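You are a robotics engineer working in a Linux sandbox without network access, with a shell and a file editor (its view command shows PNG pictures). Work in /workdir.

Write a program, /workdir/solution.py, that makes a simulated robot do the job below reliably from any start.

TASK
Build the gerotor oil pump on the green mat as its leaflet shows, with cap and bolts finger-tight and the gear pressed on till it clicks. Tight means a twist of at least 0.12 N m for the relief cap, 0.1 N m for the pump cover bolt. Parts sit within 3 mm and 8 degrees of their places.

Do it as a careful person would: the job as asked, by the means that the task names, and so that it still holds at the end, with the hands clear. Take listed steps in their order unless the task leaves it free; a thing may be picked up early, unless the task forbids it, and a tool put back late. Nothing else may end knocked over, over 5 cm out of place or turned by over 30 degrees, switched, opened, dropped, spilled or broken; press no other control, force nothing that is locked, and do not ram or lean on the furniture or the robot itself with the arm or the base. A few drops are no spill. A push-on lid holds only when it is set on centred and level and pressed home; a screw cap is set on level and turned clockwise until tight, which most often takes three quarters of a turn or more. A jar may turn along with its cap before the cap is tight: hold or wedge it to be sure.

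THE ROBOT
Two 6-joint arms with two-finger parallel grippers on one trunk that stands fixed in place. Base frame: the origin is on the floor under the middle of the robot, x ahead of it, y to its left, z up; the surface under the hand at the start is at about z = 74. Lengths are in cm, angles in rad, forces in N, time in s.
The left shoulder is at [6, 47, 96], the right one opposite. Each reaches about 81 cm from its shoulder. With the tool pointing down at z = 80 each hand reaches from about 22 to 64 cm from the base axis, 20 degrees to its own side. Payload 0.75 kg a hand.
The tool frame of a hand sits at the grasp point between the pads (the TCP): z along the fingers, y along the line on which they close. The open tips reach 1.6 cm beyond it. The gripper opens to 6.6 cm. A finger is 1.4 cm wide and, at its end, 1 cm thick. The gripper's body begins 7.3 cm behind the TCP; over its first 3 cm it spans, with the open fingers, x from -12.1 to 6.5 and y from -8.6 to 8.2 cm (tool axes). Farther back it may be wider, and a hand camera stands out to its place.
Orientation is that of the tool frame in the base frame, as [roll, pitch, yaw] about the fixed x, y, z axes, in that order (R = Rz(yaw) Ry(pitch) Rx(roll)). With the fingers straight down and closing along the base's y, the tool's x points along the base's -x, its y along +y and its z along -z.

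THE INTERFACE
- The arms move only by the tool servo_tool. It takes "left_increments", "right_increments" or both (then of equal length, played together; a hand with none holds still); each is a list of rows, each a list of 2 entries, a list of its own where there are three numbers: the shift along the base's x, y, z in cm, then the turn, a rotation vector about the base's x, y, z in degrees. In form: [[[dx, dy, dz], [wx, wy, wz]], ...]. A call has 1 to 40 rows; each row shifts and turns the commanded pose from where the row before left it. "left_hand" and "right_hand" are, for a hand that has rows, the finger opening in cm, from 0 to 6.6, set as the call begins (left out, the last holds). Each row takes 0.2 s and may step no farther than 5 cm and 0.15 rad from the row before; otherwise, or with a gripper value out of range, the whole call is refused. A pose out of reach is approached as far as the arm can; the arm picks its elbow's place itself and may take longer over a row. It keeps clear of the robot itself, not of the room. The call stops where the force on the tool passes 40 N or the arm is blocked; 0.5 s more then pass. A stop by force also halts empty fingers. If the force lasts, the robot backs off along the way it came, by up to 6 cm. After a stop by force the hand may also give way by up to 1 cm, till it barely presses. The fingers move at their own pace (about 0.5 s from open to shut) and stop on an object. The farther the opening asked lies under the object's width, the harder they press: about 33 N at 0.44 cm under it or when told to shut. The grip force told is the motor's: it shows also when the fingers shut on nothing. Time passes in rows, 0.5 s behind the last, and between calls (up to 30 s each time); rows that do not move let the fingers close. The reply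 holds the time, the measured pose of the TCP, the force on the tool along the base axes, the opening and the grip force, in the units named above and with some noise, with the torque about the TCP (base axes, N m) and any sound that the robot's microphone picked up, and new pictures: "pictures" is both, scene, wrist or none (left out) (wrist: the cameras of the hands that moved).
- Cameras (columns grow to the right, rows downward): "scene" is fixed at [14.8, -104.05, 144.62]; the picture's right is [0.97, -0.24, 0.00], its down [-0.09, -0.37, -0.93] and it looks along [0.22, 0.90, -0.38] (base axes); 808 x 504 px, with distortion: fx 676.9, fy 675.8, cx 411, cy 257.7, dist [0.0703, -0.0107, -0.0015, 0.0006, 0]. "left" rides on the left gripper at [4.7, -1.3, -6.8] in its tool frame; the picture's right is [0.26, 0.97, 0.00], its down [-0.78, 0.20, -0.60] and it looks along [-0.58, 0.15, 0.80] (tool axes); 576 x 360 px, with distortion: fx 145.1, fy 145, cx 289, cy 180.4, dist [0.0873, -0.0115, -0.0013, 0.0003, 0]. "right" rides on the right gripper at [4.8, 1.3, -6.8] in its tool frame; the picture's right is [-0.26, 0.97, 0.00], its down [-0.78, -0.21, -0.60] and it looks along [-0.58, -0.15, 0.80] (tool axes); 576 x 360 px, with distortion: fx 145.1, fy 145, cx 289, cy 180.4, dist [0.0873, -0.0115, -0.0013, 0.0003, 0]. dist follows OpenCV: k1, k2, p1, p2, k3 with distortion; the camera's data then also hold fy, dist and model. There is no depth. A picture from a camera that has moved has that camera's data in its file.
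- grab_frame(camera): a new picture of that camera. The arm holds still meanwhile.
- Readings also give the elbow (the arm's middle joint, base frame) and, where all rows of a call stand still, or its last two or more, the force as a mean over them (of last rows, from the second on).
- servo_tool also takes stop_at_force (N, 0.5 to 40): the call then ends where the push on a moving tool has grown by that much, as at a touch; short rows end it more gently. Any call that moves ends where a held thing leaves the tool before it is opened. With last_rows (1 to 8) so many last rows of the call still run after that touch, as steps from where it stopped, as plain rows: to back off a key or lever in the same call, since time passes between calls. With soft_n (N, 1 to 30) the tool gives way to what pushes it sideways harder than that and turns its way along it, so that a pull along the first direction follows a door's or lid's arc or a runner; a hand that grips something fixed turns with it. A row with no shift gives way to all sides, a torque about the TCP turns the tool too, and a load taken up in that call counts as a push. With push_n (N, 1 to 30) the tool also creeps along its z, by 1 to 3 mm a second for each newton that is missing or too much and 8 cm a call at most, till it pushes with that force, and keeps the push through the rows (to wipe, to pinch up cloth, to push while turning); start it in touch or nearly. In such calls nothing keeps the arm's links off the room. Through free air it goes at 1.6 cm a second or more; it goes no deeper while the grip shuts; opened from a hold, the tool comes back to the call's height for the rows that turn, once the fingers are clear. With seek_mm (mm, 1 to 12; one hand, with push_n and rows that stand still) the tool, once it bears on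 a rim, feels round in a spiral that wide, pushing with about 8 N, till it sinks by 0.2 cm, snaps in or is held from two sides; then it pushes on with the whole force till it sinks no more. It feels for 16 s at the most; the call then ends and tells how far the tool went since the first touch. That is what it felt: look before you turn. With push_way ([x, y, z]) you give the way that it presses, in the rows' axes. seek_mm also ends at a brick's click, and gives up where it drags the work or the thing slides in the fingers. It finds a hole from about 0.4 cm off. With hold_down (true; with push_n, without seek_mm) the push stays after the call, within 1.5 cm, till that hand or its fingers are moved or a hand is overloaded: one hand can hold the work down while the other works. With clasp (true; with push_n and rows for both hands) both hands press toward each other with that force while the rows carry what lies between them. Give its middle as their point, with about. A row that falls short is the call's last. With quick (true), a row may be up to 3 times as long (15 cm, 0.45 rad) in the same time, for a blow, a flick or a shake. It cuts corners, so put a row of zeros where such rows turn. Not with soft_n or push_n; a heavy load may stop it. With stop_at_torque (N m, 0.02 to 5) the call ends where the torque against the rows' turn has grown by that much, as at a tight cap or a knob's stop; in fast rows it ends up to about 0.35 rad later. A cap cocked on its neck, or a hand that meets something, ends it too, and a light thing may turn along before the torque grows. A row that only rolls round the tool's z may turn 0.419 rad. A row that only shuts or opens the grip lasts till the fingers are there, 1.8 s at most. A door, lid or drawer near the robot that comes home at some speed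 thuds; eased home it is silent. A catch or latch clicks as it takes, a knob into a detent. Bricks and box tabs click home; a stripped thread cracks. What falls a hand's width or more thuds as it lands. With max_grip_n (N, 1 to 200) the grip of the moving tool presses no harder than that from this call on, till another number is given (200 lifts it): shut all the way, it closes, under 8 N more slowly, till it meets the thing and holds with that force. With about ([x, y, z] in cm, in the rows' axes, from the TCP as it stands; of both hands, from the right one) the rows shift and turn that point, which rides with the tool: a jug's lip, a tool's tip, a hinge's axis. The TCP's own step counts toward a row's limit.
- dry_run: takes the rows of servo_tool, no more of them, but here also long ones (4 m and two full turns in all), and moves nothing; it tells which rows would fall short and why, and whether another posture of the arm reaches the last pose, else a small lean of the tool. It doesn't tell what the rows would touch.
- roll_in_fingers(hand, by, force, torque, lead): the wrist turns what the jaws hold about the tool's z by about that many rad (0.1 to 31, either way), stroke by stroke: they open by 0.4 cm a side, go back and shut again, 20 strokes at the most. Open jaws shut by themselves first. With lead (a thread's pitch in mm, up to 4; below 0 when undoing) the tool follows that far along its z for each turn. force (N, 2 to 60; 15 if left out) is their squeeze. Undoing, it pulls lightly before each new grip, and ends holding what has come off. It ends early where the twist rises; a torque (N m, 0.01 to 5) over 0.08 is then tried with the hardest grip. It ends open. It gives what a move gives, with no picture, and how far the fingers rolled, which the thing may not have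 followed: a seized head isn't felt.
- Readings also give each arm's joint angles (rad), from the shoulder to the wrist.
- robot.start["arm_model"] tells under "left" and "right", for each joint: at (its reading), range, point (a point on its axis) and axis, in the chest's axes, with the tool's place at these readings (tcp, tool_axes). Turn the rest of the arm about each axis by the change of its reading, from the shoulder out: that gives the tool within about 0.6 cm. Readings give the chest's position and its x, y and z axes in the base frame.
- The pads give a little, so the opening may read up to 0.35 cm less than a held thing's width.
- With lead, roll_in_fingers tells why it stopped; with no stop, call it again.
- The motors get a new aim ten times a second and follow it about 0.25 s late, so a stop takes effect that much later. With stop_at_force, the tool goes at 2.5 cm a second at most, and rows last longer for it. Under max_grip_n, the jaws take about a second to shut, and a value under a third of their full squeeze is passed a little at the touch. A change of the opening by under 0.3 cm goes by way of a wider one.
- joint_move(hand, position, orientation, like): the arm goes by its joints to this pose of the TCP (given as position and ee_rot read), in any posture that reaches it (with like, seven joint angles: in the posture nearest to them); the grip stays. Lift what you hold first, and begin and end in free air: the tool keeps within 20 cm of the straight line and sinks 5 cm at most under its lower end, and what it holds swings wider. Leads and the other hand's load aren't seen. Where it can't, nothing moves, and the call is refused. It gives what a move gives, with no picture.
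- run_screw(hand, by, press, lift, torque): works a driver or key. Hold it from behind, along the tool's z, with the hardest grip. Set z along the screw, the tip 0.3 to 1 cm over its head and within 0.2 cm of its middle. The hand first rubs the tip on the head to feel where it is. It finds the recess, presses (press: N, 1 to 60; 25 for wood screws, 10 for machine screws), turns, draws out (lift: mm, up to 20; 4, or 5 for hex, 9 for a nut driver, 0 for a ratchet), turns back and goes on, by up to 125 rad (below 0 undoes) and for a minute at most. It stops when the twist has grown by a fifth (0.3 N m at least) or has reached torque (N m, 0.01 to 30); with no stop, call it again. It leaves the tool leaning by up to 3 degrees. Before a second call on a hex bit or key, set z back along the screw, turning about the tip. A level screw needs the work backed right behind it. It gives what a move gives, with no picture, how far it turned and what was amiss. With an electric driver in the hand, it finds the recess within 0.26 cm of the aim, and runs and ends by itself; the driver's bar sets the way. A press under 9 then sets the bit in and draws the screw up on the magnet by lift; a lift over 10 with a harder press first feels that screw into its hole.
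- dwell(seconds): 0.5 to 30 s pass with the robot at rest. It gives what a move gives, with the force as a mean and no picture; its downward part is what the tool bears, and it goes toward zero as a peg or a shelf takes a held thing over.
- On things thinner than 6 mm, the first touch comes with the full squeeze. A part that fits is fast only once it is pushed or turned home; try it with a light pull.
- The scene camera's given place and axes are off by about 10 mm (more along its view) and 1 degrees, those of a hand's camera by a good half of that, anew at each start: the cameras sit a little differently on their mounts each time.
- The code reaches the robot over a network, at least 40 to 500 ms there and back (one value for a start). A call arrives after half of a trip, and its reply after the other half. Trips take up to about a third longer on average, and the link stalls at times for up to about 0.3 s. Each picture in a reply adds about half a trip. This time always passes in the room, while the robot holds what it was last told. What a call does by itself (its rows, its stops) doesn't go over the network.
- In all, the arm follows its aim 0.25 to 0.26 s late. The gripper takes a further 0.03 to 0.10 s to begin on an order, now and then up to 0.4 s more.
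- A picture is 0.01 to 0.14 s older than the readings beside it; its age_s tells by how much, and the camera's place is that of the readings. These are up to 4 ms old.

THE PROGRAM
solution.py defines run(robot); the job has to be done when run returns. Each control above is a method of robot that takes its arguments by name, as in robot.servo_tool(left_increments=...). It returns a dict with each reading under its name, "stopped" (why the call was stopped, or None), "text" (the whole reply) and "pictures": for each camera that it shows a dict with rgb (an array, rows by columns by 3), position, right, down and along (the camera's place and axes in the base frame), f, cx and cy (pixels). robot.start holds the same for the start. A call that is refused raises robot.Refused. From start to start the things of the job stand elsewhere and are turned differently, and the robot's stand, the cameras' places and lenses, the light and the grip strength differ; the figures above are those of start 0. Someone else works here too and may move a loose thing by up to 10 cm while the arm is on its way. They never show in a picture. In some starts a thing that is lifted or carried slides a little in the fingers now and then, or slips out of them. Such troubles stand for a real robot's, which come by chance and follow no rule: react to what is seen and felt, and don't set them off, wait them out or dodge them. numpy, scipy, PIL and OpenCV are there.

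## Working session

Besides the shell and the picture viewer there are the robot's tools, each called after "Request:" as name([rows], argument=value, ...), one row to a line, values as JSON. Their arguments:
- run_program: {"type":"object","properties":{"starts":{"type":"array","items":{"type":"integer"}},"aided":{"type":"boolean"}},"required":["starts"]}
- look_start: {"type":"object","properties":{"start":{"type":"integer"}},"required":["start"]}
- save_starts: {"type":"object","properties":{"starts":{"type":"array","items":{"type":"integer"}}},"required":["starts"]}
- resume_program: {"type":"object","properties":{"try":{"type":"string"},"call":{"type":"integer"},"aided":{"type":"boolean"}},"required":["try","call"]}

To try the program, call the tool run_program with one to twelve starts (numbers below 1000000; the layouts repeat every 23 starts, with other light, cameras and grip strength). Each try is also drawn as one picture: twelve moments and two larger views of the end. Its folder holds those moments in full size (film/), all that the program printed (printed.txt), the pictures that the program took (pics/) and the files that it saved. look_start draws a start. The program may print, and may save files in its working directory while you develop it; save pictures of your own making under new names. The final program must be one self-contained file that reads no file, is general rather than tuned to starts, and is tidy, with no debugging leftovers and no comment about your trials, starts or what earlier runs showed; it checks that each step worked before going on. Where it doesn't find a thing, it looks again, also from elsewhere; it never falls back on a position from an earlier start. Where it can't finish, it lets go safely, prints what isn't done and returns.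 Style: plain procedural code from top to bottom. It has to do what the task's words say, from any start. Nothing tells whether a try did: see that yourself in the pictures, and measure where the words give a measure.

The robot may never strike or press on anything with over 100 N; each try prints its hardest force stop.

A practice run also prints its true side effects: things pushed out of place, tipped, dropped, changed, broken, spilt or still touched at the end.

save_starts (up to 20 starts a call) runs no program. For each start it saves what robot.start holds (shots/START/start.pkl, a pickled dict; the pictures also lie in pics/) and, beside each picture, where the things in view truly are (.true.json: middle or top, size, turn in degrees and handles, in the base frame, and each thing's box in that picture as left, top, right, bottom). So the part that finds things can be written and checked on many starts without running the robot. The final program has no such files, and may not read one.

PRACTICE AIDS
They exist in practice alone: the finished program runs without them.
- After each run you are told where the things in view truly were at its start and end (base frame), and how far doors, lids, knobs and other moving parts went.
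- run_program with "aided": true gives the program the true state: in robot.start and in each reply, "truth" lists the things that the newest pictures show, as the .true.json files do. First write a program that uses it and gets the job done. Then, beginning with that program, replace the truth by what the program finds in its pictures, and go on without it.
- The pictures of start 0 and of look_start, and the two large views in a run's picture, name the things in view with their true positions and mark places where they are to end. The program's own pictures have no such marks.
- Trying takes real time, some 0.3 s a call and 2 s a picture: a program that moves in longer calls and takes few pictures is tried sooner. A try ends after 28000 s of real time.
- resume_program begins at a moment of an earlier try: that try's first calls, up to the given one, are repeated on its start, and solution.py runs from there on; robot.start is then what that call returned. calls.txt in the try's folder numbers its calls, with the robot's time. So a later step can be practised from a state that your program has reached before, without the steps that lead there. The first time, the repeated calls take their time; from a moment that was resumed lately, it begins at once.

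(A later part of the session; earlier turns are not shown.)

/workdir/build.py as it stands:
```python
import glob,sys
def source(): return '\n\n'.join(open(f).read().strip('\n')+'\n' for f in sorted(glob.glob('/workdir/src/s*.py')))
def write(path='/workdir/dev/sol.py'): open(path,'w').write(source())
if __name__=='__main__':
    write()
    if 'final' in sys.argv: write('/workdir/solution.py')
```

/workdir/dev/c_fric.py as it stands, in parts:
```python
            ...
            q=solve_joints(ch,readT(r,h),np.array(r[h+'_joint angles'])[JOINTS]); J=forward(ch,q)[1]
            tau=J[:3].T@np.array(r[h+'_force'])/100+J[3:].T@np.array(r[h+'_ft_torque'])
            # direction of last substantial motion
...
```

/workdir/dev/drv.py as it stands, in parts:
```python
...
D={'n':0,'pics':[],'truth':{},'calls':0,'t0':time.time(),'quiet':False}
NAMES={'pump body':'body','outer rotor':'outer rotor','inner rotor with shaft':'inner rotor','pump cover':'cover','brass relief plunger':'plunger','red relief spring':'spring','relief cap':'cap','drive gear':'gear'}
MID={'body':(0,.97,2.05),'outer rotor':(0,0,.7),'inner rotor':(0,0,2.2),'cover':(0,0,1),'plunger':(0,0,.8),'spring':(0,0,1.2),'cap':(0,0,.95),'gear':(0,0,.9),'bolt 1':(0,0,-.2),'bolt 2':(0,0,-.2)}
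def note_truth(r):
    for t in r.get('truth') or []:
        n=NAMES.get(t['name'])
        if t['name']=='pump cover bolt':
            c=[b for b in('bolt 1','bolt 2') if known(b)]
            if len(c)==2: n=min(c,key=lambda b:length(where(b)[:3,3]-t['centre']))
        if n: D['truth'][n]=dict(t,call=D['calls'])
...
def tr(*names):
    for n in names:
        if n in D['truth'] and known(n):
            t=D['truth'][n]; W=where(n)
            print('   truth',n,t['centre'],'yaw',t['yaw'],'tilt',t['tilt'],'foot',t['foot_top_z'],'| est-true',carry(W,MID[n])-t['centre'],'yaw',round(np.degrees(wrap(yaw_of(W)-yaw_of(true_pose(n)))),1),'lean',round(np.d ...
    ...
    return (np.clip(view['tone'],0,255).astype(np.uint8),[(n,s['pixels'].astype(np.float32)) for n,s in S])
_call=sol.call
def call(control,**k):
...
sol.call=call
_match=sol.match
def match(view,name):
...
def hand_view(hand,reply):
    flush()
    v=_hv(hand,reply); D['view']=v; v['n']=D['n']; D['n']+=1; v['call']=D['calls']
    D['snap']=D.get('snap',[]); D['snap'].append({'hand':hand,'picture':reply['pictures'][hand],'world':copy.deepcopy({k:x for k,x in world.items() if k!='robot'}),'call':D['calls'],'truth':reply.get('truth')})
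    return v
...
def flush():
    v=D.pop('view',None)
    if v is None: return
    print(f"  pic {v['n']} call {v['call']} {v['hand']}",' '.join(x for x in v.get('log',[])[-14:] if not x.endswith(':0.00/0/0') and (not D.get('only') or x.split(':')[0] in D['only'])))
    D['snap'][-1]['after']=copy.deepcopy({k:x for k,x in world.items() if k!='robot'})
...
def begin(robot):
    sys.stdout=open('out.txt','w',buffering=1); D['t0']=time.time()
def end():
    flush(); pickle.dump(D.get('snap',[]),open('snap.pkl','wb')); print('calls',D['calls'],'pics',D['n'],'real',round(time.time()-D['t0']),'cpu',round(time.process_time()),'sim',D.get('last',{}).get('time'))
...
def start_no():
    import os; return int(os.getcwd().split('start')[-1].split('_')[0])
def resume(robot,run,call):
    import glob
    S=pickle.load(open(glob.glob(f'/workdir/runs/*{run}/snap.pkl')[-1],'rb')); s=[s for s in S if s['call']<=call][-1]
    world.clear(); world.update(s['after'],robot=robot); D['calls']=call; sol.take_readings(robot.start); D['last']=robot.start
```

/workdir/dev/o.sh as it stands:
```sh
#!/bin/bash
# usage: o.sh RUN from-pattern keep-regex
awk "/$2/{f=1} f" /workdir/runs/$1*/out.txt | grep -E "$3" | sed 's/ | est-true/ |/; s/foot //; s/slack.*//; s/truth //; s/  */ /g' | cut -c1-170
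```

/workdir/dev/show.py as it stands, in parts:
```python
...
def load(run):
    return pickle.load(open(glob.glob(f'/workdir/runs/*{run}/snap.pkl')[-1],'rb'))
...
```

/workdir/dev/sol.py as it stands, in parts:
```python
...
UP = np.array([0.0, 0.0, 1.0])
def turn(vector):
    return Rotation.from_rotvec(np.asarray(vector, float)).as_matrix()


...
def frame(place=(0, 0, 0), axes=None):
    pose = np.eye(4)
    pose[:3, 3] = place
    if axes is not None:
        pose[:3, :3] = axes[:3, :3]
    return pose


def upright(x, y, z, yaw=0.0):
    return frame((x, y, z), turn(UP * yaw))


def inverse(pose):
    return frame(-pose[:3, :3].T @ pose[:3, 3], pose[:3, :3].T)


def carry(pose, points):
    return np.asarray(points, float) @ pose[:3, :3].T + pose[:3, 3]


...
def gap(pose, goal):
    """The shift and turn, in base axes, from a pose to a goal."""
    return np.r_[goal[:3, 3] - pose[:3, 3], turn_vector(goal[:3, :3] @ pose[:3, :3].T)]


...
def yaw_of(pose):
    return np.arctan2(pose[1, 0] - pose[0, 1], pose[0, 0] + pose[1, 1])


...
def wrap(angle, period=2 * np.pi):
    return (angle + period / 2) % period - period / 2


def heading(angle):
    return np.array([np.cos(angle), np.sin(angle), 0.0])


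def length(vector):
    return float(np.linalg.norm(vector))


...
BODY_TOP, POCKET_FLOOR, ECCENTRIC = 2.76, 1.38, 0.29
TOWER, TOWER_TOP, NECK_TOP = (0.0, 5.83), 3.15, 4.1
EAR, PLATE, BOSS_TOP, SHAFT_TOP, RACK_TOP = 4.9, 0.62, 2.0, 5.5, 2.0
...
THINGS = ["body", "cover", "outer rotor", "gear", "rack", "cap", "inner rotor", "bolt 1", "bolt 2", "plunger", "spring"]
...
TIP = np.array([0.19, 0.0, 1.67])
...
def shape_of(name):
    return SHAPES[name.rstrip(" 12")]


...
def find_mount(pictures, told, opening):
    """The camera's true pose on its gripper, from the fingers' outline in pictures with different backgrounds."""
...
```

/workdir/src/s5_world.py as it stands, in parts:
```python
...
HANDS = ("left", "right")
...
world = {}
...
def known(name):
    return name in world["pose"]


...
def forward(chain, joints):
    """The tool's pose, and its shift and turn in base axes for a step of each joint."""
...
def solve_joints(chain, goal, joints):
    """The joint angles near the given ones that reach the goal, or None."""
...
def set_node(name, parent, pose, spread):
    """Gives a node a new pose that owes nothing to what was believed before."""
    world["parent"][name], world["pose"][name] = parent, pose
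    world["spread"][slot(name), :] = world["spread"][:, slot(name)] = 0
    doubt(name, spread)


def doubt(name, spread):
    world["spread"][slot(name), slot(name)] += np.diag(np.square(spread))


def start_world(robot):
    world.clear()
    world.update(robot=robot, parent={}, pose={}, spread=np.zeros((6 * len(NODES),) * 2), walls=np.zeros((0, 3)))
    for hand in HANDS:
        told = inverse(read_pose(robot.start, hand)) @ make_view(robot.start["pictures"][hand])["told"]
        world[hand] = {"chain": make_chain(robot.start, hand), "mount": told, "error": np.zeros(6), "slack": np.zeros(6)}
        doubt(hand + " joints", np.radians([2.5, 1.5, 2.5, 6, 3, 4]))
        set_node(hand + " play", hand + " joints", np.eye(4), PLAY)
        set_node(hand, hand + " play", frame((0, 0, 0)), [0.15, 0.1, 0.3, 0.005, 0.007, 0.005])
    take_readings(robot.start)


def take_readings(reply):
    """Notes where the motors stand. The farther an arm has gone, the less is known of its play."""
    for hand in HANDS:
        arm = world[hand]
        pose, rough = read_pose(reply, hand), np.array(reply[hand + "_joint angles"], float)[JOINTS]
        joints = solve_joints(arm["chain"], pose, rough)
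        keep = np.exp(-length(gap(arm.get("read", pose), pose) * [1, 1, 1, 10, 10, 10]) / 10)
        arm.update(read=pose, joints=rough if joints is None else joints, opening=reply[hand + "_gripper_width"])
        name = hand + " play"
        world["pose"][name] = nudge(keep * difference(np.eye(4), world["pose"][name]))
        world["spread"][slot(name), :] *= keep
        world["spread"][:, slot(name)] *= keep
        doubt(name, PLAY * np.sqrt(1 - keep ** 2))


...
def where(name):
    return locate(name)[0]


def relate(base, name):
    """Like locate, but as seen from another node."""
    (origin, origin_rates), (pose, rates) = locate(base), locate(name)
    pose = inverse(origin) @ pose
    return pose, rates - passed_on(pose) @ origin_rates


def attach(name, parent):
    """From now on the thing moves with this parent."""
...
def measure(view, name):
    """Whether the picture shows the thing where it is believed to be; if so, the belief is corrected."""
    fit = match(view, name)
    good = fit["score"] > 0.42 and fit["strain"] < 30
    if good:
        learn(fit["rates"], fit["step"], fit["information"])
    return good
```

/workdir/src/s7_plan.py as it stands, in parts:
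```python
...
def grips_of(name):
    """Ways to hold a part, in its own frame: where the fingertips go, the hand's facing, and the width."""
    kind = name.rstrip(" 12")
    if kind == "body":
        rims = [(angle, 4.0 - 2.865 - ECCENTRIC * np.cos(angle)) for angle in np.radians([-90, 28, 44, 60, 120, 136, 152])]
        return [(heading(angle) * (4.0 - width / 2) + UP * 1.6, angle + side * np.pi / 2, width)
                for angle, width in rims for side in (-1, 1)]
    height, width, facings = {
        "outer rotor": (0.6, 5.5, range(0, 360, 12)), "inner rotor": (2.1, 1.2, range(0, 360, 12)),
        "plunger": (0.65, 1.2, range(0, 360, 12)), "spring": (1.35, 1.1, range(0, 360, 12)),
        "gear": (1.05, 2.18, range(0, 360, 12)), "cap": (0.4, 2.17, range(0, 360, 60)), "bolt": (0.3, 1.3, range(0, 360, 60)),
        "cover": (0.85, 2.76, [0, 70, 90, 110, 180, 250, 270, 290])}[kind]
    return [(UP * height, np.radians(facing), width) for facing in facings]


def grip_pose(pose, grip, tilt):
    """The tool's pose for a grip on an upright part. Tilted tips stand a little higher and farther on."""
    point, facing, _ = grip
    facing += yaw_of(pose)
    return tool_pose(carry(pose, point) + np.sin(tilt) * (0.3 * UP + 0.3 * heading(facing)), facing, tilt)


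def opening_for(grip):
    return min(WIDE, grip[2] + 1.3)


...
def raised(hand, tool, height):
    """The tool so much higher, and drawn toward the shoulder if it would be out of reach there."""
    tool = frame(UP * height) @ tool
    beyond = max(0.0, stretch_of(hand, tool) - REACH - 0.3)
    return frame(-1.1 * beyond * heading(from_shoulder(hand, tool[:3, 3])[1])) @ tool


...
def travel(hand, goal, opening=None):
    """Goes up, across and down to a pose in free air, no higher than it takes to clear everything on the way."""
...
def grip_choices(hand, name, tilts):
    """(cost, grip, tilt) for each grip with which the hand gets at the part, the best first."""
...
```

View /workdir/v/a.png

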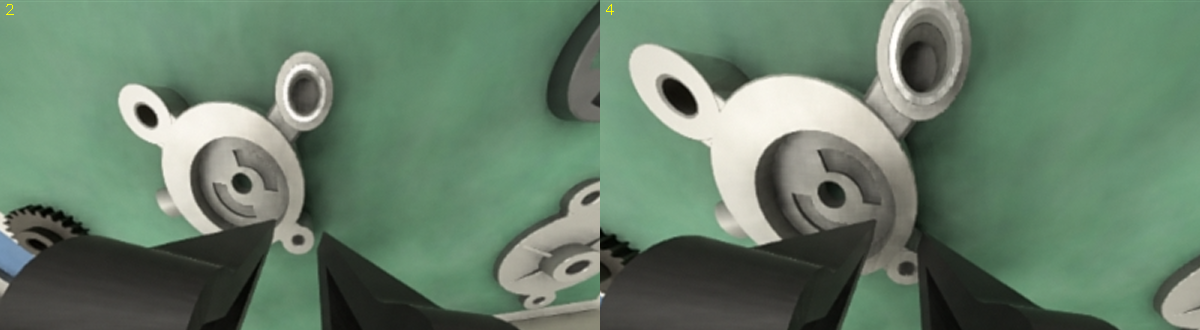

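```bash
cd /workdir/dev && cat > c_aim3.py <<'EOF'
import pickle,numpy as np
np.set_printoptions(suppress=True,precision=1,linewidth=200)
R={}
for s in (32,35,39):
    L=pickle.load(open(f'../runs/014_start{s}/L.pkl','rb')); tags=[t for t,d in L]
    for h in('left','right'):
        Q=np.array([d[h][1]*1e3 for t,d in L]); A=np.array([d[h][0]*1e3 for t,d in L])
        for t in sorted(set(tags)):
            I=np.array([i for i,x in enumerate(tags) if x==t])
            if t[0]=='j': j=int(t[1]); R.setdefault(t,[]).append(Q[I,j]-Q[I-1,j])
            if t.startswith(('up','down')):
                for j in (1,2,4): R.setdefault(t+' j%d cmd %.1f'%(j,np.mean(A[I,j]-A[I-1,j])//1),[]).append(Q[I,j]-Q[I-1,j])
for t in sorted(R):
    if len(R[t])>2: print(t,np.mean(R[t],0),'sd %.1f'%np.std(R[t],0).mean())
EOF
python3 c_aim3.py
```

```text
down38 j1 cmd 9.0 [ 8.3  8.7  8.5  9.8  9.4 11.3] sd 1.6
down38 j2 cmd 8.0 [ 9.9 10.5  9.5  9.4 10.2  7.9] sd 1.7
down38 j4 cmd -19.0 [-18.2 -19.2 -19.  -18.9 -20.7 -18.6] sd 1.6
down47 j1 cmd 7.0 [7.9 6.7 6.6 7.2 7.  7.7] sd 1.3
down47 j2 cmd 8.0 [ 9.  10.2  9.2  9.3  9.9  8.7] sd 3.2
down47 j4 cmd -17.0 [-16.8 -17.2 -16.1 -16.2 -16.9 -16.4] sd 2.7
down55 j1 cmd 4.0 [3.2 0.7 5.3 1.9 5.5 3.7] sd 1.4
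down55 j2 cmd 12.0 [14.9 19.8 12.  15.8 11.  13.2] sd 3.4
down55 j4 cmd -17.0 [-18.5 -20.  -16.2 -18.2 -16.1 -17.2] sd 2.2
j0_38 [ 0.2  1.4  1.9  1.5  2.1  0.2  0.  -1.4 -1.3 -1.9 -2.2 -1.8] sd 1.0
j0_47 [ 0.5  1.5  2.5  1.6  1.9  0.4  0.1 -1.3 -2.3 -1.9 -2.5 -1.8] sd 1.0
j0_55 [ 0.4  1.6  1.2  2.3  1.7  0.1 -0.2 -0.6 -2.2 -2.5 -1.6 -2.4] sd 0.8
j2_38 [-0.9  2.2  4.3  6.2  6.9 -0.  -1.2 -6.9 -5.9 -6.3 -5.  -6.2] sd 2.4
j2_47 [-1.4  0.   3.9  7.2  6.6 -0.2 -2.  -8.4 -2.8 -6.7 -7.2 -5.3] sd 2.9
j2_55 [ 0.3  1.4  3.9  6.7  7.9 -2.8 -6.7 -5.1 -4.4 -8.5 -4.3 -9.3] sd 4.0
j4_38 [ 0.3  0.9  2.4  3.6  2.1 -0.5  0.4 -0.6 -2.3 -1.8 -3.3 -6.7] sd 2.8
j4_47 [-0.3  1.   0.8  1.7  7.9  1.3 -1.2 -1.8 -2.  -3.  -3.8 -3. ] sd 2.5
j4_55 [-0.3 -0.5 -0.1  4.3  3.   1.7  2.9 -5.1 -4.8  0.3 -2.6 -0.7] sd 2.9
up38 j1 cmd -10.0 [ 0.6 -0.3 -0.1 -5.7 -8.1 -9.4 -8.3] sd 1.1
up38 j2 cmd -9.0 [  0.5  -2.7 -10.5  -7.4 -11.   -8.7 -11.8] sd 2.0
up38 j4 cmd 18.0 [10.6 18.2 19.3 17.6 19.4 18.  19.7] sd 1.8
up47 j1 cmd -8.0 [ 0.3 -0.3  0.2 -0.2 -0.7 -1.5 -6. ] sd 0.8
up47 j2 cmd -10.0 [  0.9  -1.  -10.9  -9.8  -9.4 -14.  -10. ] sd 2.1
up47 j4 cmd 16.0 [ 6.3 14.6 18.1 17.3 16.  18.7 16.7] sd 1.4
up55 j1 cmd -4.0 [ 1.2  0.3 -0.2  0.6  0.4 -0.8 -0.1] sd 0.9
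up55 j2 cmd -14.0 [ -0.1  -9.8 -13.3 -13.1 -15.6 -17.8 -14.9] sd 3.3
up55 j4 cmd 16.0 [ 7.9 15.7 16.7 16.8 17.9 19.3 17.8] sd 2.2
```

```bash
cd /workdir && cat > src/s6_move.py <<'EOF'
# ---------------------------------------------------------------- moving an arm
# A joint follows its aim only outside a dead band. Its sag is the middle of that band, its slack the aim's place in it.

DOWN = np.diag([-1.0, 1.0, -1.0])
BAND = np.array([0.002, 0.019, 0.0075, 0.0025, 0.0042, 0.0025])
STIFFNESS = np.array([4300, 21000, 45000, 2000, 3700, 1900])
ROLL = np.eye(6)[5]
WIDE = 6.6


def drive(hand, path, opening=None, **options):
    """Leads the joints' aim along a path, one row for each of its points."""
    arm = world[hand]
    poses = [forward(arm["chain"], joints)[0] for joints in [arm["aim"], *path]]
    steps = [gap(pose, after).round(9) for pose, after in zip(poses, poses[1:])]
    rows = [[step[:3].tolist(), np.degrees(step[3:]).tolist()] for step in steps]
    if opening is not None:
        options[hand + "_hand"] = float(np.clip(opening, 0, WIDE))
    for first in range(0, len(rows), 40):
        reply = world["robot"].servo_tool(**{hand + "_increments": rows[first:first + 40]}, **options)
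        take_readings(reply)
        if reply["stopped"]:
            arm["aim"], arm["sag"] = arm["joints"], np.zeros(6)
            return reply
        arm["aim"] = path[min(first + 40, len(path)) - 1]
    return reply


def pause(hand, rows=1, opening=None, **options):
    return drive(hand, [world[hand]["aim"]] * rows, opening, **options)


def slack_of(hand):
    return world[hand]["aim"] - world[hand]["joints"] - world[hand]["sag"]


def tool_pose(tips, facing, tilt=0.0):
    """The tool with its fingertips at a point, its camera looking along a heading and its fingers tilted that way."""
    return frame(tips, turn(UP * facing) @ turn((0, -tilt, 0)) @ DOWN) @ frame(-TIP)


def facing_of(tool):
    return np.arctan2(-tool[0, 1], tool[1, 1])


def from_shoulder(hand, point):
    """How far a point lies from the shoulder, level, and along which heading."""
    x, y = point[:2] - world[hand]["chain"]["points"][1, :2]
    return np.hypot(x, y), np.arctan2(y, x)


def joints_for(hand, goal):
    """The readings at which the tool truly stands at the goal, or None if the arm can't get there."""
    arm = world[hand]
    bearing = from_shoulder(hand, goal[:3, 3])[1]
    seed = np.array([-bearing, 0.7, 1.2, 0.0, 1.1, wrap(facing_of(goal) - bearing)])
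    joints = solve_joints(arm["chain"], goal @ inverse(world["pose"][hand + " play"] @ world["pose"][hand]), seed)
    if joints is None:
        return None
    joints = joints - arm["error"]
    low, high = arm["chain"]["range"].T
    return joints if (joints > low + 0.08).all() and (joints < high - 0.05).all() else None


def turn_joints(hand, change, pace=2.5, free=True, **options):
    """Turns the joints by so much, taking up their slack first. In free air no slack can exceed its band."""
    arm = world[hand]
    start, way = arm["joints"], np.sign(change) * (np.abs(change) > 1e-4)
    first = arm["aim"] + way * np.maximum(0, 0.9 * BAND - way * slack_of(hand))
    poses = [forward(arm["chain"], first + change * share)[0] for share in np.linspace(0, 1, 7)]
    steps = np.array([gap(pose, after) for pose, after in zip(poses, poses[1:])])
    count = int(6 * max(np.linalg.norm(steps[:, :3], axis=1).max() / pace, np.linalg.norm(steps[:, 3:], axis=1).max() / 0.1)) + 1
    reply = drive(hand, [first + change * row / count for row in range(int(count < 4), count + 1)], **options)
    if reply["stopped"]:
        raise RuntimeError(f"the {hand} arm was stopped: {reply['stopped']}")
    if free:
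        moved, slack = way * (arm["joints"] - start), slack_of(hand)
        trust = np.clip(moved / 0.05, 0.4, 1) * (moved > 0.004)
        arm["sag"] = arm["sag"] + slack - np.clip(slack + trust * (way * BAND - slack), -BAND, BAND)
    return reply


def move(hand, goal, **options):
    joints = joints_for(hand, goal)
    if joints is None:
        raise RuntimeError(f"the {hand} arm can't reach a pose")
    return turn_joints(hand, joints - world[hand]["joints"], **options)


def miss_of(hand, goal, point=TIP):
    """The shift that a point of the tool lacks, and the turn that the tool lacks, to a goal."""
    return gap(where(hand) @ frame(point), goal @ frame(point))


def settle(hand, goal, point=TIP, tolerance=0.06, level=0.2, tries=5):
    """Creeps up on a goal in free air until a point of the tool is within the tolerance of its place sideways.
    The stickiest joints are left alone where the others can do without them."""
    arm = world[hand]
    allowed = np.array([tolerance, tolerance, level, 0.018, 0.018, tolerance / 6])
    for _ in range(tries):
        miss = miss_of(hand, goal, point) / allowed
        if max(length(miss[:2]), np.abs(miss).max()) < 1:
            return
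        pose, rates = forward(arm["chain"], arm["joints"] + arm["error"])
        rates[:3] += np.cross(rates[3:].T, pose[:3, :3] @ point).T
        rates /= allowed[:, None]
        change = np.linalg.solve(rates.T @ rates + np.eye(6), rates.T @ miss)
        for joint in (2, 1, 5, 3, 0):
            others = rates * (np.arange(6) != joint)
            without = np.linalg.solve(others.T @ others + np.eye(6), others.T @ miss)
            if length(others @ without - miss) < 0.7:
                rates, change = others, without
        turn_joints(hand, 0.85 * change)


def lifting_rates(hand):
    """How far the tool rises for a step of each joint."""
    return forward(world[hand]["chain"], world[hand]["joints"] + world[hand]["error"])[1][2]


def pressure(hand):
    """With how many newtons the hand presses down, by how far its aim lies beyond the dead bands."""
    rates, slack = lifting_rates(hand), slack_of(hand)
    return -rates @ (slack - np.clip(slack, -BAND, BAND)) / (rates ** 2 / STIFFNESS).sum()


def pressing_aim(hand, force):
    """The aim at which the hand, where it stands, presses straight down with this force."""
    rates = lifting_rates(hand)
    lead = -force * rates / STIFFNESS - np.sign(force * rates) * BAND * (np.abs(rates) > 12)
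    return world[hand]["joints"] + world[hand]["sag"] + lead


def press(hand, force):
    return drive(hand, np.linspace(world[hand]["aim"], pressing_aim(hand, force), 3 + int(force / 4))[1:])


def lower(hand, goal, point=TIP, force=4.0):
    """Goes down to a goal in short steps, or till it presses with this force. Tells how far it stays above the goal."""
    for _ in range(20):
        above = -miss_of(hand, goal, point)[2]
        if above < 0.08 or pressure(hand) > force:
            break
        move(hand, frame(UP * max(-0.03, above - 0.6)) @ goal, pace=0.3, free=False)
    return -miss_of(hand, goal, point)[2]


def picture_by(hand):
    return hand_view(hand, pause(hand, pictures="wrist"))


def look(hand):
    """Takes a picture with the hand's camera and tells which things it shows in their places."""
    view = picture_by(hand)
    return [name for name in THINGS if known(name) and measure(view, name)]
EOF
python3 - <<'EOF'
import re
p='/workdir/src/s5_world.py'; s=open(p).read()
s=s.replace('''"error": np.zeros(6), "slack": np.zeros(6)}''','''"error": np.zeros(6), "sag": np.zeros(6)}''')
s=s.replace('''    take_readings(robot.start)


def take_readings''','''    take_readings(robot.start)
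    for hand in HANDS:
        arm = world[hand]
        square = frame(arm["read"][:3, 3], np.rint(arm["read"]))
        aim = solve_joints(arm["chain"], square, arm["joints"]) if np.abs(square - arm["read"]).max() < 0.05 else None
        arm["aim"] = arm["joints"] if aim is None else aim


def take_readings''')
open(p,'w').write(s)
p='/workdir/dev/drv.py'; s=open(p).read()
a=s.index('_call=sol.call'); b=s.index('_match=sol.match')
s=s[:a]+'''class Spy:
    def __init__(s,r): s.r=r; s.start=r.start; s.Refused=r.Refused
    def __getattr__(s,control):
        def f(**k):
            flush(); r=getattr(s.r,control)(**k); D['calls']+=1; D['last']=r; note_truth(r)
            if r.get('stopped'): print('   STOP',D['calls'],r['stopped'][:110])
            t=[l for l in r['text'].split('\\n') if not l.startswith(('left_','right_','chest','time','stopped','left joints allow','right joints allow')) and 'picture' not in l and 'truth' not in l[:8] and l.strip()]
            if t: print('   TEXT',D['calls'],' | '.join(t)[:200], [x for x in r if not x.startswith(('left_','right_','chest'))])
            return r
        return f
'''+s[b:]
open(p,'w').write(s)
EOF
cat > dev/probe_lib.py <<'EOF'
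import sys; sys.path.insert(0,'/workdir/dev')
from drv import *
import drv
def setup(robot,h):
    start_world(Spy(robot)); seed(start_no())
    o='left' if h=='right' else 'right'; sg=1 if h=='left' else -1
    move(o,tool_pose((24,-sg*34,104),sg*0.7))
    R=[]
    for p in ((36,sg*14,94),(46,sg*20,92),(40,sg*8,90)):
        move(h,tool_pose(p,0.0,0.15)); R.append(pause(h,pictures='wrist'))
    world[h]['mount'],sc=find_mount([r['pictures'][h] for r in R],world[h]['mount'],world[h]['opening']); print('mount',sc,world[h]['mount'][:3,3])
    for p in ((40,sg*8,90),(36,sg*14,88)):
        move(h,tool_pose(p,0.0,0.15)); look(h)
def tw(h): return np.array(D['last'][h+'_ft_torque'])@world[h]['read'][:3,2]
def st(h,t=''):
    r=D['last']; print('  ',t,'tip',carry(where(h),TIP),'Fz',r[h+'_force'][2],'p %.1f'%pressure(h),'tw %.3f lag %.0f'%(tw(h),-1000*slack_of(h)[5]),'w',r[h+'_gripper_width'])
def inhand(h,n):
    P=world['pose'][n]; print('   in hand',n,P[:3,3],'axis',P[:3,2])
def pick(h,n,shift=0,only=None):
    print('== pick',n); D['only']=['body',n,'cover']
    ch=grip_choices(h,n,np.radians([0,8,14,20,26,32,38,44]))
    if only: ch=[c for c in ch if only(c)]
    c,grip,tilt=ch[0]; print('grip',c,grip,np.degrees(tilt))
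    G=lambda z:raised(h,grip_pose(where(n),grip,tilt)@frame((shift,0,0)),z)
    top=shape_of(n)['bounds'][1,2]-grip[0][2]
    travel(h,G(top+3),opening_for(grip)); doubt(n,[.3,.3,0,0,0,.05]); look(h)
    move(h,G(min(top,1.3)+.6),pace=1); look(h); settle(h,G(min(top,1.3)+.6),tolerance=.1)
    print('left',lower(h,G(0)),'miss',miss_of(h,G(0))); press(h,0); look(h); print('miss',miss_of(h,G(0))); tr(n)
    pause(h,3,0); st(h,'shut'); attach(n,h); doubt(n,[.1,.1,.05,.01,.01,.05]); look(h); inhand(h,n)
    T=where(h)
    for z in (.6,1.8,3.5): move(h,raised(h,T,z),pace=.6); print('   lift miss',miss_of(h,raised(h,T,z))[:3])
    st(h,'lift'); doubt(n,[.03,.03,.03,.01,.01,.02] if n!='body' else [.2,.2,.2,.1,.1,.05]); look(h); inhand(h,n); tr(n)
    return grip,tilt
def insert(h,n,spot,entry,depth,facing):
    print('== insert',n)
    low=shape_of(n)['bounds'][0,2]
    def G(z):
        T=where('body')@spot()@frame(UP*z)@inverse(world['pose'][n])
        if facing is not None:
            P=(where('body')@spot())[:3,3]; T=frame(P,turn(UP*wrap(facing-facing_of(T))))@frame(-P)@T
        return T
    pt=lambda:carry(world['pose'][n],UP*low)
    travel(h,G(entry+2)); doubt('body',[.3,.3,0,0,0,.04]); look(h)
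    move(h,G(entry+.5),pace=.8)
    for k in range(3):
        for i in range(3):
            settle(h,G(entry+.4),pt()); look(h); m=miss_of(h,G(entry+.4),pt()); print('miss',m)
            if length(m[:2])<.07: break
        inhand(h,n); tr(n,'body')
        left=lower(h,G(entry-depth),pt()); st(h,'down %.2f'%left); look(h); print('miss',miss_of(h,G(entry-depth),pt())); tr(n,'body')
        if left<depth-.2 or n=='cap': break
        move(h,G(entry+.5),pace=.5); doubt('body',[.1,.1,0,0,0,.02])
def put(h,n,xy,yaw=None):
    print('== put',n); T=where(h); P=where(n); az=from_shoulder(h,np.array(xy))[1]
    S=upright(*xy,74,yaw_of(P)+wrap(az-facing_of(T)) if yaw is None else yaw); G=lambda z:frame(UP*z)@S@inverse(world['pose'][n])
    travel(h,G(2)); look(h); tr(n); st(h,'down %.2f'%lower(h,G(-.3)))
    look(h); tr(n); press(h,0); pause(h,3,world[h]['opening']+1.2); P=where(n); set_node(n,None,upright(*P[:2,3],74,yaw_of(P)),[.3,.3,.02,.002,.002,.1]); T=where(h)
    for z in (.8,4): move(h,raised(h,T,z),pace=1)
    look(h); tr(n)
def release(h,n,pose,s):
    press(h,0); pause(h,3,world[h]['opening']+1.2); set_node(n,'body',pose,s); T=where(h); st(h,'open')
    for z in (.8,4): move(h,raised(h,T,z),pace=1)
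    doubt('body',[.2,.2,0,0,0,.04]); look(h); tr(n,'body'); print('   in body',world['pose'][n][:3,3],np.degrees(yaw_of(world['pose'][n])))
def screw(h,n,F,lim,count=22):
    a=world[h]; by=np.pi; op=3.3 if n=='cap' else 2.5; stops=0; up=.45 if n=='cap' else .35; first=True
    for k in range(count):
        q=a['joints'].copy(); b0=yaw_of(where('body')); rest=pressing_aim(h,0); on=pressing_aim(h,F if not stops else 18)
        if not stops:
            b=by if not first else min(by,q[5]+1.6)
            path=[rest]*3+list(np.linspace(rest,on,3)[1:])+[on-ROLL*b*i/10 for i in range(1,11)]+[rest-ROLL*b]
            r=drive(h,path,0,stop_at_torque=lim); st(h,'stroke %d dq %s'%(k,((a['joints']-q)*1000).round()))
            stops+=bool(r['stopped'])
        else:
            pause(h,3,0); press(h,[10,18,24][stops-1]); st(h,'final')
            for i in range(8):
                drive(h,[a['aim']-ROLL*.02]+[a['aim']-ROLL*.02]*2); st(h,'   creep %.0f'%((a['joints']-q)[5]*1000))
            tr(n,'body'); press(h,0); stops+=1
        turned=(a['joints']-q)[5]
        if first: attach(n,'body'); P=world['pose'][n]; hole=np.r_[TOWER,0] if n=='cap' else np.r_[np.sign(P[0,3])*EAR,0,0]; set_node(n,'body',upright(*hole[:2],P[2,3],yaw_of(P)),[.02,.02,.15,.003,.003,.05])
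        else: world['pose'][n]=world['pose'][n]@upright(0,0,turned*.125/2/np.pi,turned); doubt(n,[0,0,.02,0,0,.08])
        first=False
        back=np.pi/3*np.round((1.5-a['joints'][5])/(np.pi/3))
        r=drive(h,[a['aim']]*2+[a['aim']+ROLL*back*i/9 for i in range(1,10)],op); doubt('body',[.25,.25,0,0,0,.12]); ok=look(h); tr(n,'body')
        if stops>3 or 'body' not in ok: print('ok',ok); break
        P=where(n); T=where(h); f=facing_of(T)+wrap(yaw_of(P)-facing_of(T),np.pi/3); G=tool_pose(carry(P,UP*up),f)@frame((.25,0,0))
        m=miss_of(h,G); settle(h,G,tolerance=.12,level=.12,tries=3); print('   z in body %.2f'%world['pose'][n][2,3],'miss',m,miss_of(h,G)[:3])
    T=where(h)
    for z in (.8,4): move(h,raised(h,T,z),pace=1)
    doubt('body',[.2,.2,0,0,0,.04]); look(h); tr(n,'body')
def do_outer(h):
    n='outer rotor'; az=from_shoulder(h,where('body')[:3,3])[1]; pick(h,n); insert(h,n,lambda:frame((ECCENTRIC,0,POCKET_FLOOR)),1.38,.5,az)
    release(h,n,upright(ECCENTRIC,0,POCKET_FLOOR,yaw_of(relate('body',n)[0])),[.05,.05,.03,.005,.005,.1])
def do_inner(h):
    n='inner rotor'; az=from_shoulder(h,where('body')[:3,3])[1]; pick(h,n); y=1.25*yaw_of(world['pose']['outer rotor'])
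    now=yaw_of(relate('body',n)[0])+wrap(az-facing_of(where(h))); y=now+wrap(y-now,np.pi/2)
    insert(h,n,lambda:upright(0,0,POCKET_FLOOR,y),1.4,1.4,None); release(h,n,upright(0,0,POCKET_FLOOR,y),[.03,.03,.03,.005,.005,.05])
def tower_facing(h):
    az=from_shoulder(h,where('body')[:3,3])[1]; return az+np.clip(wrap(yaw_of(where('body'))+np.pi/2-az),-1.,1.)
def do_plunger(h):
    n='plunger'; pick(h,n); put(h,n,(40,20)); pick(h,n); insert(h,n,lambda:frame((*TOWER,.6)),3.5,.5,tower_facing(h)); release(h,n,frame((*TOWER,.6)),[.04,.04,.03,.01,.01,.01])
def do_spring(h):
    n='spring'; pick(h,n); insert(h,n,lambda:frame((*TOWER,2.2)),1.9,1.1,tower_facing(h)); release(h,n,frame((*TOWER,2.2)),[.04,.04,.03,.01,.01,.01])
def do_cap(h,F,lim):
    n='cap'; az=from_shoulder(h,where('body')[:3,3])[1]; pick(h,n); put(h,n,(41,22)); pick(h,n,.25); insert(h,n,lambda:frame((*TOWER,NECK_TOP)),0.5,1.4,az+1.2); screw(h,n,F,lim)
def do_cover(h):
    n='cover'; az=from_shoulder(h,where('body')[:3,3])[1]; pick(h,n)
    now=yaw_of(relate('body',n)[0])+wrap(az-facing_of(where(h))); y=now+wrap(0-now,np.pi)
    insert(h,n,lambda:upright(0,0,BODY_TOP,y),4.15,4.15,None); release(h,n,upright(0,0,BODY_TOP,y),[.05,.05,.03,.005,.005,.03])
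def do_bolt(h,n,side,F,lim):
    az=from_shoulder(h,where('body')[:3,3])[1]; pick(h,n,.25); insert(h,n,lambda:frame((side*EAR,0,BODY_TOP+PLATE)),1.5,1.5,az+1.2); screw(h,n,F,lim)
def do_gear(h):
    n='gear'; az=from_shoulder(h,where('body')[:3,3])[1]; pick(h,n); put(h,n,(42,22)); pick(h,n)
    insert(h,n,lambda:frame((0,0,POCKET_FLOOR+3.6)),1.9,1.9,az)
    for F in (5,10,15,20,25,30):
        r=press(h,F); st(h,'press %d'%F); look(h); tr(n)
    release(h,n,relate('body',n)[0],[.05,.05,.1,.005,.005,.1])
EOF
cat > solution.py <<'EOF'
import sys; sys.path.insert(0,'/workdir/dev')
from probe_lib import *
def run(robot):
    begin(robot)
    try:
        h='left'; setup(robot,h); s=start_no()
        if s==29: do_plunger(h); do_spring(h); do_cap(h,6,.1)
        if s==98: do_outer(h); do_inner(h); do_cover(h); do_gear(h); do_bolt(h,'bolt 1',1,6,.1)
        if s==75:
            pick(h,'body'); put(h,'body',(44,14)); pick(h,'body'); put(h,'body',(45,8)); do_cover(h); do_bolt(h,'bolt 1',1,1,.06)
    except Exception: traceback.print_exc(file=sys.stdout)
    finally: end()
EOF
sed -i 's/np.radians(\[-90, 28, 44, 60, 120, 136, 152\])/np.radians([-90, 40, 48, 56, 124, 132, 140])/' src/s7_plan.py
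python3 build.py; cd dev && python3 -c "import probe_lib"
```

```text
(no output)
```

Request:
run_program(starts=[29,98,75], aided=true)

```text
start 29: the program ran to its end; ended at 339 s after 259 calls; force stops 0; side effects: none; picture: runs/015_start29/film.png
truly, at the start (base frame, cm): pump body middle [45.1, 7.1, 76.0], turned 30.0 degrees; outer rotor middle [46.3, 26.2, 74.7], turned -68.0 degrees; inner rotor with shaft middle [32.5, 25.1, 78.2], turned -65.0 degrees; pump cover middle [59.0, 27.4, 75.0], turned 179.0 degrees; brass relief plunger middle [30.6, -6.2, 74.8], turned -97.0 degrees; red relief spring middle [32.5, 5.6, 76.1], turned -90.0 degrees; pump cover bolt middle [32.5, 17.1, 75.8], turned -90.0 degrees; pump cover bolt middle [32.5, 11.6, 75.8], turned -90.0 degrees; relief cap middle [36.9, -11.1, 74.9], turned -17.0 degrees; drive gear middle [45.5, -9.2, 74.9], turned 98.0 degrees; fuel injector middle [37.8, -17.2, 78.3], turned -90.0 degrees; fuel injector middle [37.8, -22.2, 78.3], turned -90.0 degrees; injector grommet middle [31.0, -16.7, 74.7], turned -90.0 degrees; injector grommet middle [31.0, -21.7, 74.7], turned -90.0 degrees; fuel injector middle [37.8, -27.2, 78.3], turned -90.0 degrees; injector grommet middle [31.0, -26.7, 74.7], turned -90.0 degrees
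truly, at the end (base frame, cm): pump body middle [45.1, 7.0, 76.0], turned 28.0 degrees; outer rotor middle [46.3, 26.2, 74.7], turned -68.0 degrees; inner rotor with shaft middle [32.5, 25.1, 78.2], turned -65.0 degrees; pump cover middle [59.0, 27.4, 75.0], turned 179.0 degrees; brass relief plunger middle [42.9, 11.2, 75.4], turned -29.0 degrees; red relief spring middle [41.1, 12.4, 75.2], turned 113.0 degrees; pump cover bolt middle [32.5, 17.1, 75.8], turned -90.0 degrees; pump cover bolt middle [32.5, 11.6, 75.8], turned -90.0 degrees; relief cap middle [44.3, 17.7, 75.1], turned 112.0 degrees; drive gear middle [45.5, -9.2, 74.9], turned 98.0 degrees; fuel injector middle [37.8, -17.2, 78.3], turned -90.0 degrees; fuel injector middle [37.8, -32.2, 78.3], turned -90.0 degrees; rail spacer middle [31.0, -37.2, 76.0], turned -90.0 degrees; fuel injector middle [37.8, -27.2, 78.3], turned -90.0 degrees; rail spacer middle [31.0, -42.4, 76.0], turned -90.0 degrees; injector grommet middle [31.0, -16.7, 74.7], turned -90.0 degrees

start 98: the program ran to its end; ended at 117 s after 79 calls; force stops 0; side effects: none; picture: runs/015_start98/film.png
truly, at the start (base frame, cm): pump body middle [45.1, 7.1, 76.0], turned 30.0 degrees; outer rotor middle [46.3, 26.2, 74.7], turned -68.0 degrees; inner rotor with shaft middle [32.5, 25.1, 78.2], turned -65.0 degrees; pump cover middle [59.0, 27.4, 75.0], turned 179.0 degrees; brass relief plunger middle [30.6, -6.2, 74.8], turned -97.0 degrees; red relief spring middle [32.5, 5.6, 76.1], turned -90.0 degrees; pump cover bolt middle [32.5, 17.1, 75.8], turned -90.0 degrees; pump cover bolt middle [32.5, 11.6, 75.8], turned -90.0 degrees; relief cap middle [36.9, -11.1, 74.9], turned -17.0 degrees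; drive gear middle [45.5, -9.2, 74.9], turned 98.0 degrees; fuel injector middle [37.8, -17.2, 78.3], turned -90.0 degrees; fuel injector middle [37.8, -22.2, 78.3], turned -90.0 degrees; injector grommet middle [31.0, -16.7, 74.7], turned -90.0 degrees; injector grommet middle [31.0, -21.7, 74.7], turned -90.0 degrees; fuel injector middle [37.8, -27.2, 78.3], turned -90.0 degrees; injector grommet middle [31.0, -26.7, 74.7], turned -90.0 degrees
truly, at the end (base frame, cm): pump body middle [45.1, 7.1, 76.0], turned 30.0 degrees; outer rotor middle [47.0, 26.3, 74.7], turned -67.0 degrees; inner rotor with shaft middle [39.0, 17.4, 77.3], turned -72.0 degrees; pump cover middle [59.0, 27.4, 75.0], turned 179.0 degrees; brass relief plunger middle [30.6, -6.2, 74.8], turned -97.0 degrees; red relief spring middle [32.5, 5.6, 76.1], turned -90.0 degrees; pump cover bolt middle [32.5, 17.1, 75.8], turned -90.0 degrees; pump cover bolt middle [32.5, 11.6, 75.8], turned -90.0 degrees; relief cap middle [36.9, -11.1, 74.9], turned -17.0 degrees; drive gear middle [45.5, -9.2, 74.9], turned 98.0 degrees; fuel injector middle [37.8, -17.2, 78.3], turned -90.0 degrees; fuel injector middle [37.8, -32.2, 78.3], turned -90.0 degrees; rail spacer middle [31.0, -37.2, 76.0], turned -90.0 degrees; injector grommet middle [31.0, -16.7, 74.7], turned -90.0 degrees; fuel injector middle [37.8, -27.2, 78.3], turned -90.0 degrees; rail spacer middle [31.0, -42.4, 76.0], turned -90.0 degrees

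start 75: the program ran to its end; ended at 191 s after 129 calls; force stops 0; side effects: op bolt0 is still touched; picture: runs/015_start75/film.png
truly, at the start (base frame, cm): pump body middle [45.1, 7.0, 76.0], turned 30.0 degrees; outer rotor middle [46.3, 26.2, 74.7], turned -68.0 degrees; inner rotor with shaft middle [32.5, 25.1, 78.2], turned -65.0 degrees; pump cover middle [59.0, 27.4, 75.0], turned 179.0 degrees; brass relief plunger middle [30.6, -6.2, 74.8], turned -97.0 degrees; red relief spring middle [32.5, 5.5, 76.1], turned -90.0 degrees; pump cover bolt middle [32.5, 17.0, 75.8], turned -90.0 degrees; pump cover bolt middle [32.5, 11.5, 75.8], turned -90.0 degrees; relief cap middle [36.9, -11.1, 74.9], turned -17.0 degrees; drive gear middle [45.5, -9.2, 74.9], turned 98.0 degrees; fuel injector middle [37.8, -17.2, 78.3], turned -90.0 degrees; fuel injector middle [37.8, -22.2, 78.3], turned -90.0 degrees; injector grommet middle [31.0, -16.8, 74.7], turned -90.0 degrees; injector grommet middle [31.0, -21.8, 74.7], turned -90.0 degrees; fuel injector middle [37.8, -27.2, 78.3], turned -90.0 degrees; injector grommet middle [31.0, -26.8, 74.7], turned -90.0 degrees
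truly, at the end (base frame, cm): pump body middle [45.1, 7.0, 76.0], turned 30.0 degrees; outer rotor middle [46.3, 26.2, 74.7], turned -68.0 degrees; inner rotor with shaft middle [32.5, 25.1, 78.2], turned -65.0 degrees; pump cover middle [59.0, 27.4, 75.0], turned 179.0 degrees; pump cover bolt middle [49.0, 7.4, 81.9], turned -7.0 degrees; relief cap middle [36.9, -11.1, 74.9], turned -17.0 degrees; drive gear middle [45.5, -9.2, 74.9], turned 98.0 degrees; fuel injector middle [37.8, -17.2, 78.3], turned -90.0 degrees; oil pump leaflet middle [78.1, 9.7, 95.3], turned -89.0 degrees; fuel injector middle [37.8, -32.2, 78.3], turned -90.0 degrees; rail spacer middle [31.0, -37.3, 76.0], turned -90.0 degrees; fuel injector middle [37.8, -27.2, 78.3], turned -90.0 degrees; injector grommet middle [31.0, -16.8, 74.7], turned -90.0 degrees; rail spacer middle [31.0, -42.5, 76.0], turned -90.0 degrees; brass pressure sensor middle [38.5, -37.6, 77.8], turned -90.0 degrees; fuel injector middle [37.8, -22.2, 78.3], turned -90.0 degrees
```

```bash
cd /workdir && for s in 98 75; do echo "#### $s"; dev/o.sh 015_start$s "==" "==|STOP|Error|left |shut|down|TEXT" | head -24; done; echo "### 29"; dev/o.sh 015_start29 "== pick plunger" "==|STOP|Error|left [0-9-].*miss|shut|down|stroke|truth (spr|plu)" | head -48
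```

```text
#### 98
== pick outer rotor
 pic 1 call 11 left body:0.79/261/0 cover:0.78/53/0 outer rotor:0.69/70/0
 pic 2 call 14 left body:0.61/37/2 cover:0.74/180/1 outer rotor:0.70/218/0
 pic 3 call 16 left body:0.76/12/0 cover:0.71/181/0 outer rotor:0.66/237/0
left -0.1163724373734567 miss [ 0.21 -0.16 0.12 -0.01 -0. -0. ]
 pic 4 call 26 left cover:0.74/162/0 outer rotor:0.66/245/1
 shut tip [46.04 26.47 74.46] Fz -0.3 p 0.0 tw -0.009 lag 2 w 5.47
 pic 5 call 28 left body:0.10/9/0 cover:0.76/123/0 outer rotor:0.67/237/1
 STOP 32 stopped in row 1 (left hand): the held thing left the tool; the commanded pose is now the measured one
== insert outer rotor
 pic 6 call 32 left body:0.72/274/0 outer rotor:0.13/126/0
 pic 7 call 36 left body:0.73/365/1 cover:0.79/97/0 outer rotor:0.20/126/0
 pic 8 call 43 left body:0.71/391/0 cover:0.76/61/0 outer rotor:0.22/126/0
 pic 9 call 49 left body:0.70/382/0 cover:0.76/68/0 outer rotor:0.20/134/10
 down -0.11 tip [45.6 6.57 76.56] Fz 3.1 p 0.2 tw -0.032 lag -0 w 0.0
 pic 10 call 52 left body:0.69/381/1 cover:0.73/32/0 outer rotor:0.24/111/0
== pick inner rotor
 pic 11 call 57 left body:0.78/407/0 cover:0.75/163/0
 pic 12 call 60 left body:0.83/32/0 inner rotor:0.65/112/1
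 pic 13 call 62 left body:0.93/24/0 inner rotor:0.62/150/0
left 0.010713639840815858 miss [-0.12 0.01 -0.01 -0. 0.01 0.01]
 pic 14 call 71 left body:0.90/25/0 inner rotor:0.58/142/0
 shut tip [32.66 25.11 78.06] Fz -0.1 p -0.0 tw 0.041 lag -3 w 1.09
 pic 15 call 73 left inner rotor:0.56/103/2
#### 75
== pick body
 pic 1 call 11 left body:0.82/239/0 cover:0.77/44/0
 pic 2 call 14 left body:0.82/428/1 cover:0.80/186/1
 pic 3 call 16 left body:0.73/431/1 cover:0.66/203/0
left 1.9311061001331353 miss [-0.29 0.28 -1.93 0.02 0.02 0. ]
 pic 4 call 24 left body:0.73/451/0 cover:0.69/215/0
 shut tip [47.33 8.93 77.66] Fz -1.9 p 0.0 tw 0.015 lag 0 w 0.0
 pic 5 call 26 left body:0.74/383/0 cover:0.72/268/0
== put body
 pic 6 call 30 left body:0.17/367/2 cover:0.77/236/0
 pic 7 call 33 left body:0.05/375/7 cover:0.76/300/1
 down -0.06 tip [46.47 16.22 77.33] Fz 3.4 p 0.7 tw 0.061 lag -8 w 0.0
 pic 8 call 38 left body:0.04/389/13 cover:0.72/288/0
== pick body
 pic 9 call 43 left body:0.05/417/5 cover:0.79/279/0
 pic 10 call 45 left body:0.06/409/15 cover:0.78/247/0
 pic 11 call 47 left body:0.03/427/1 cover:0.76/215/0
left -0.06555740498825458 miss [ 0.06 0.01 0.07 -0. -0. 0. ]
 pic 12 call 52 left body:0.03/438/2 cover:0.66/224/0
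 shut tip [46.06 16.84 75.52] Fz 0.0 p 0.0 tw -0.026 lag 0 w 0.0
 pic 13 call 54 left body:0.04/332/4 cover:0.69/274/0
== put body
 pic 14 call 58 left body:0.06/375/12 cover:0.76/249/0
 pic 15 call 61 left body:0.10/326/8 cover:0.68/277/0
### 29
== pick plunger
left -0.07344468111658387 miss [-0.02 0. 0.07 -0. 0. 0. ]
 plunger [30.6, -6.2, 74.8] yaw -97.0 tilt 0 [74.0, 75.6] | [ 0.07 -0.18 -0.01] yaw 0.0 lean 0.0 
 shut tip [30.6 -6.18 74.66] Fz 0.7 p 0.0 tw -0.023 lag 1 w 1.05
 plunger [30.7, -6.2, 78.3] yaw -98.0 tilt 1 [77.5, 79.1] | [ 0.04 -0.23 -0.01] yaw 1.1 lean 0.6 
== put plunger
 plunger [39.8, 20.3, 76.9] yaw -75.0 tilt 0 [76.1, 77.7] | [ 0.04 -0.09 0.01] yaw 0.5 lean 2.2 
 down 0.23 tip [39.87 20.1 74.59] Fz 14.6 p 4.7 tw -0.038 lag 6 w 1.05
 plunger [40.0, 20.0, 74.8] yaw -80.0 tilt 3 [74.0, 75.6] | [ 0.08 -0.09 -0.12] yaw 5.7 lean 0.4 
 plunger [40.0, 20.0, 74.8] yaw -80.0 tilt 0 [74.0, 75.6] | [ 0.03 0.01 -0. ] yaw 5.9 lean 0.0 
== pick plunger
left -0.03901201414801392 miss [-0.08 0.08 0.04 0. 0.01 -0. ]
 plunger [40.0, 20.0, 74.8] yaw -80.0 tilt 0 [74.0, 75.6] | [-0. -0.01 -0. ] yaw 5.7 lean 0.0 
 shut tip [40.09 19.93 74.58] Fz 0.4 p 0.0 tw -0.037 lag -0 w 1.04
 plunger [40.0, 20.1, 78.3] yaw -81.0 tilt 0 [77.5, 79.1] | [ 0.04 -0.08 -0.03] yaw 6.7 lean 0.7 
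== insert plunger
 plunger [42.7, 11.2, 79.4] yaw -31.0 tilt 1 [78.5, 80.2] | [ 0.09 -0.12 -0.15] yaw 6.5 lean 0.5 
 down -0.00 tip [42.82 11.08 78.17] Fz 10.0 p 2.2 tw -0.001 lag -6 w 1.04
 plunger [42.7, 11.2, 78.4] yaw -31.0 tilt 1 [77.6, 79.3] | [ 0.03 -0.09 -0.07] yaw 6.6 lean 0.2 
 plunger [42.7, 11.2, 75.4] yaw -28.0 tilt 0 [74.6, 76.2] | [ 0.07 -0.07 -0.05] yaw 57.6 lean 0.1 
== pick spring
left -0.09453926086065678 miss [ 0.01 0.05 0.09 0. -0. -0. ]
 spring [32.5, 5.6, 76.1] yaw -90.0 tilt 0 [74.9, 77.3] | [-0.09 -0.1 0.03] yaw -0.9 lean 0.0 
 shut tip [32.39 5.51 76.22] Fz 0.4 p 0.0 tw 0.034 lag -2 w 1.0
 spring [32.5, 5.5, 79.8] yaw -90.0 tilt 0 [78.6, 81.0] | [-0.27 -0.03 -0.03] yaw -0.8 lean 0.5 
== insert spring
 spring [43.0, 11.4, 79.6] yaw -24.0 tilt 1 [78.4, 80.8] | [-0.25 -0.27 -0.01] yaw -0.6 lean 0.2 
 down 1.08 tip [43.07 11.11 79.37] Fz 4.4 p 5.1 tw 0.002 lag 1 w 1.0
 spring [43.1, 11.2, 79.3] yaw -24.0 tilt 1 [78.1, 80.5] | [-0.23 -0.25 -0.05] yaw -0.6 lean 0.6 
 spring [43.1, 11.4, 79.7] yaw -24.0 tilt 0 [78.5, 80.9] | [-0.29 -0.31 -0.05] yaw -0.6 lean 0.2 
 down 1.05 tip [43.12 11.12 79.35] Fz 15.4 p 5.4 tw 0.024 lag 1 w 1.0
 spring [43.2, 11.3, 79.3] yaw -24.0 tilt 1 [78.1, 80.5] | [-0.28 -0.35 -0.1 ] yaw -0.6 lean 0.9 
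 spring [43.0, 11.4, 79.8] yaw -24.0 tilt 0 [78.6, 81.0] | [-0.25 -0.31 -0.11] yaw -0.6 lean 0.0 
 down 1.10 tip [43.07 11.18 79.4 ] Fz 4.5 p 4.6 tw -0.026 lag -3 w 1.0
 spring [43.1, 11.3, 79.3] yaw -24.0 tilt 1 [78.1, 80.5] | [-0.25 -0.28 -0.08] yaw -0.8 lean 0.6 
 spring [42.1, 11.2, 78.6] yaw -45.0 tilt 73 [77.6, 79.6] | [ 0.73 -0.09 -1.23] yaw 74.4 lean 0.4 
== pick cap
left -0.09588595077954665 miss [ 0.05 -0.12 0.1 -0.01 -0. 0. ]
 shut tip [ 36.81 -11.19 74.27] Fz 0.8 p -0.0 tw 0.015 lag -8 w 2.12
== put cap
 down 0.99 tip [41.22 21.84 75.13] Fz 16.1 p 6.9 tw -0.048 lag -69 w 2.12
== pick cap
left -0.0010772515256718407 miss [ 0.08 -0.09 0. -0. -0.01 0. ]
 shut tip [41.02 21.91 74.4 ] Fz 0.0 p -0.0 tw 0.046 lag -10 w 2.14
== insert cap
 down 1.85 tip [42.83 11. 79.44] Fz 22.0 p 7.0 tw -0.008 lag -2 w 2.15
 stroke 0 dq [ -4. 20. -7. 11. 18. -2791.] tip [43. 11.65 78.54] Fz -0.5 p -0.5 tw -0.049 lag -9 w 2.12
 STOP 209 stopped in row 13 (left hand): the torque grew by the amount asked; the commanded pose is now the measured one
```

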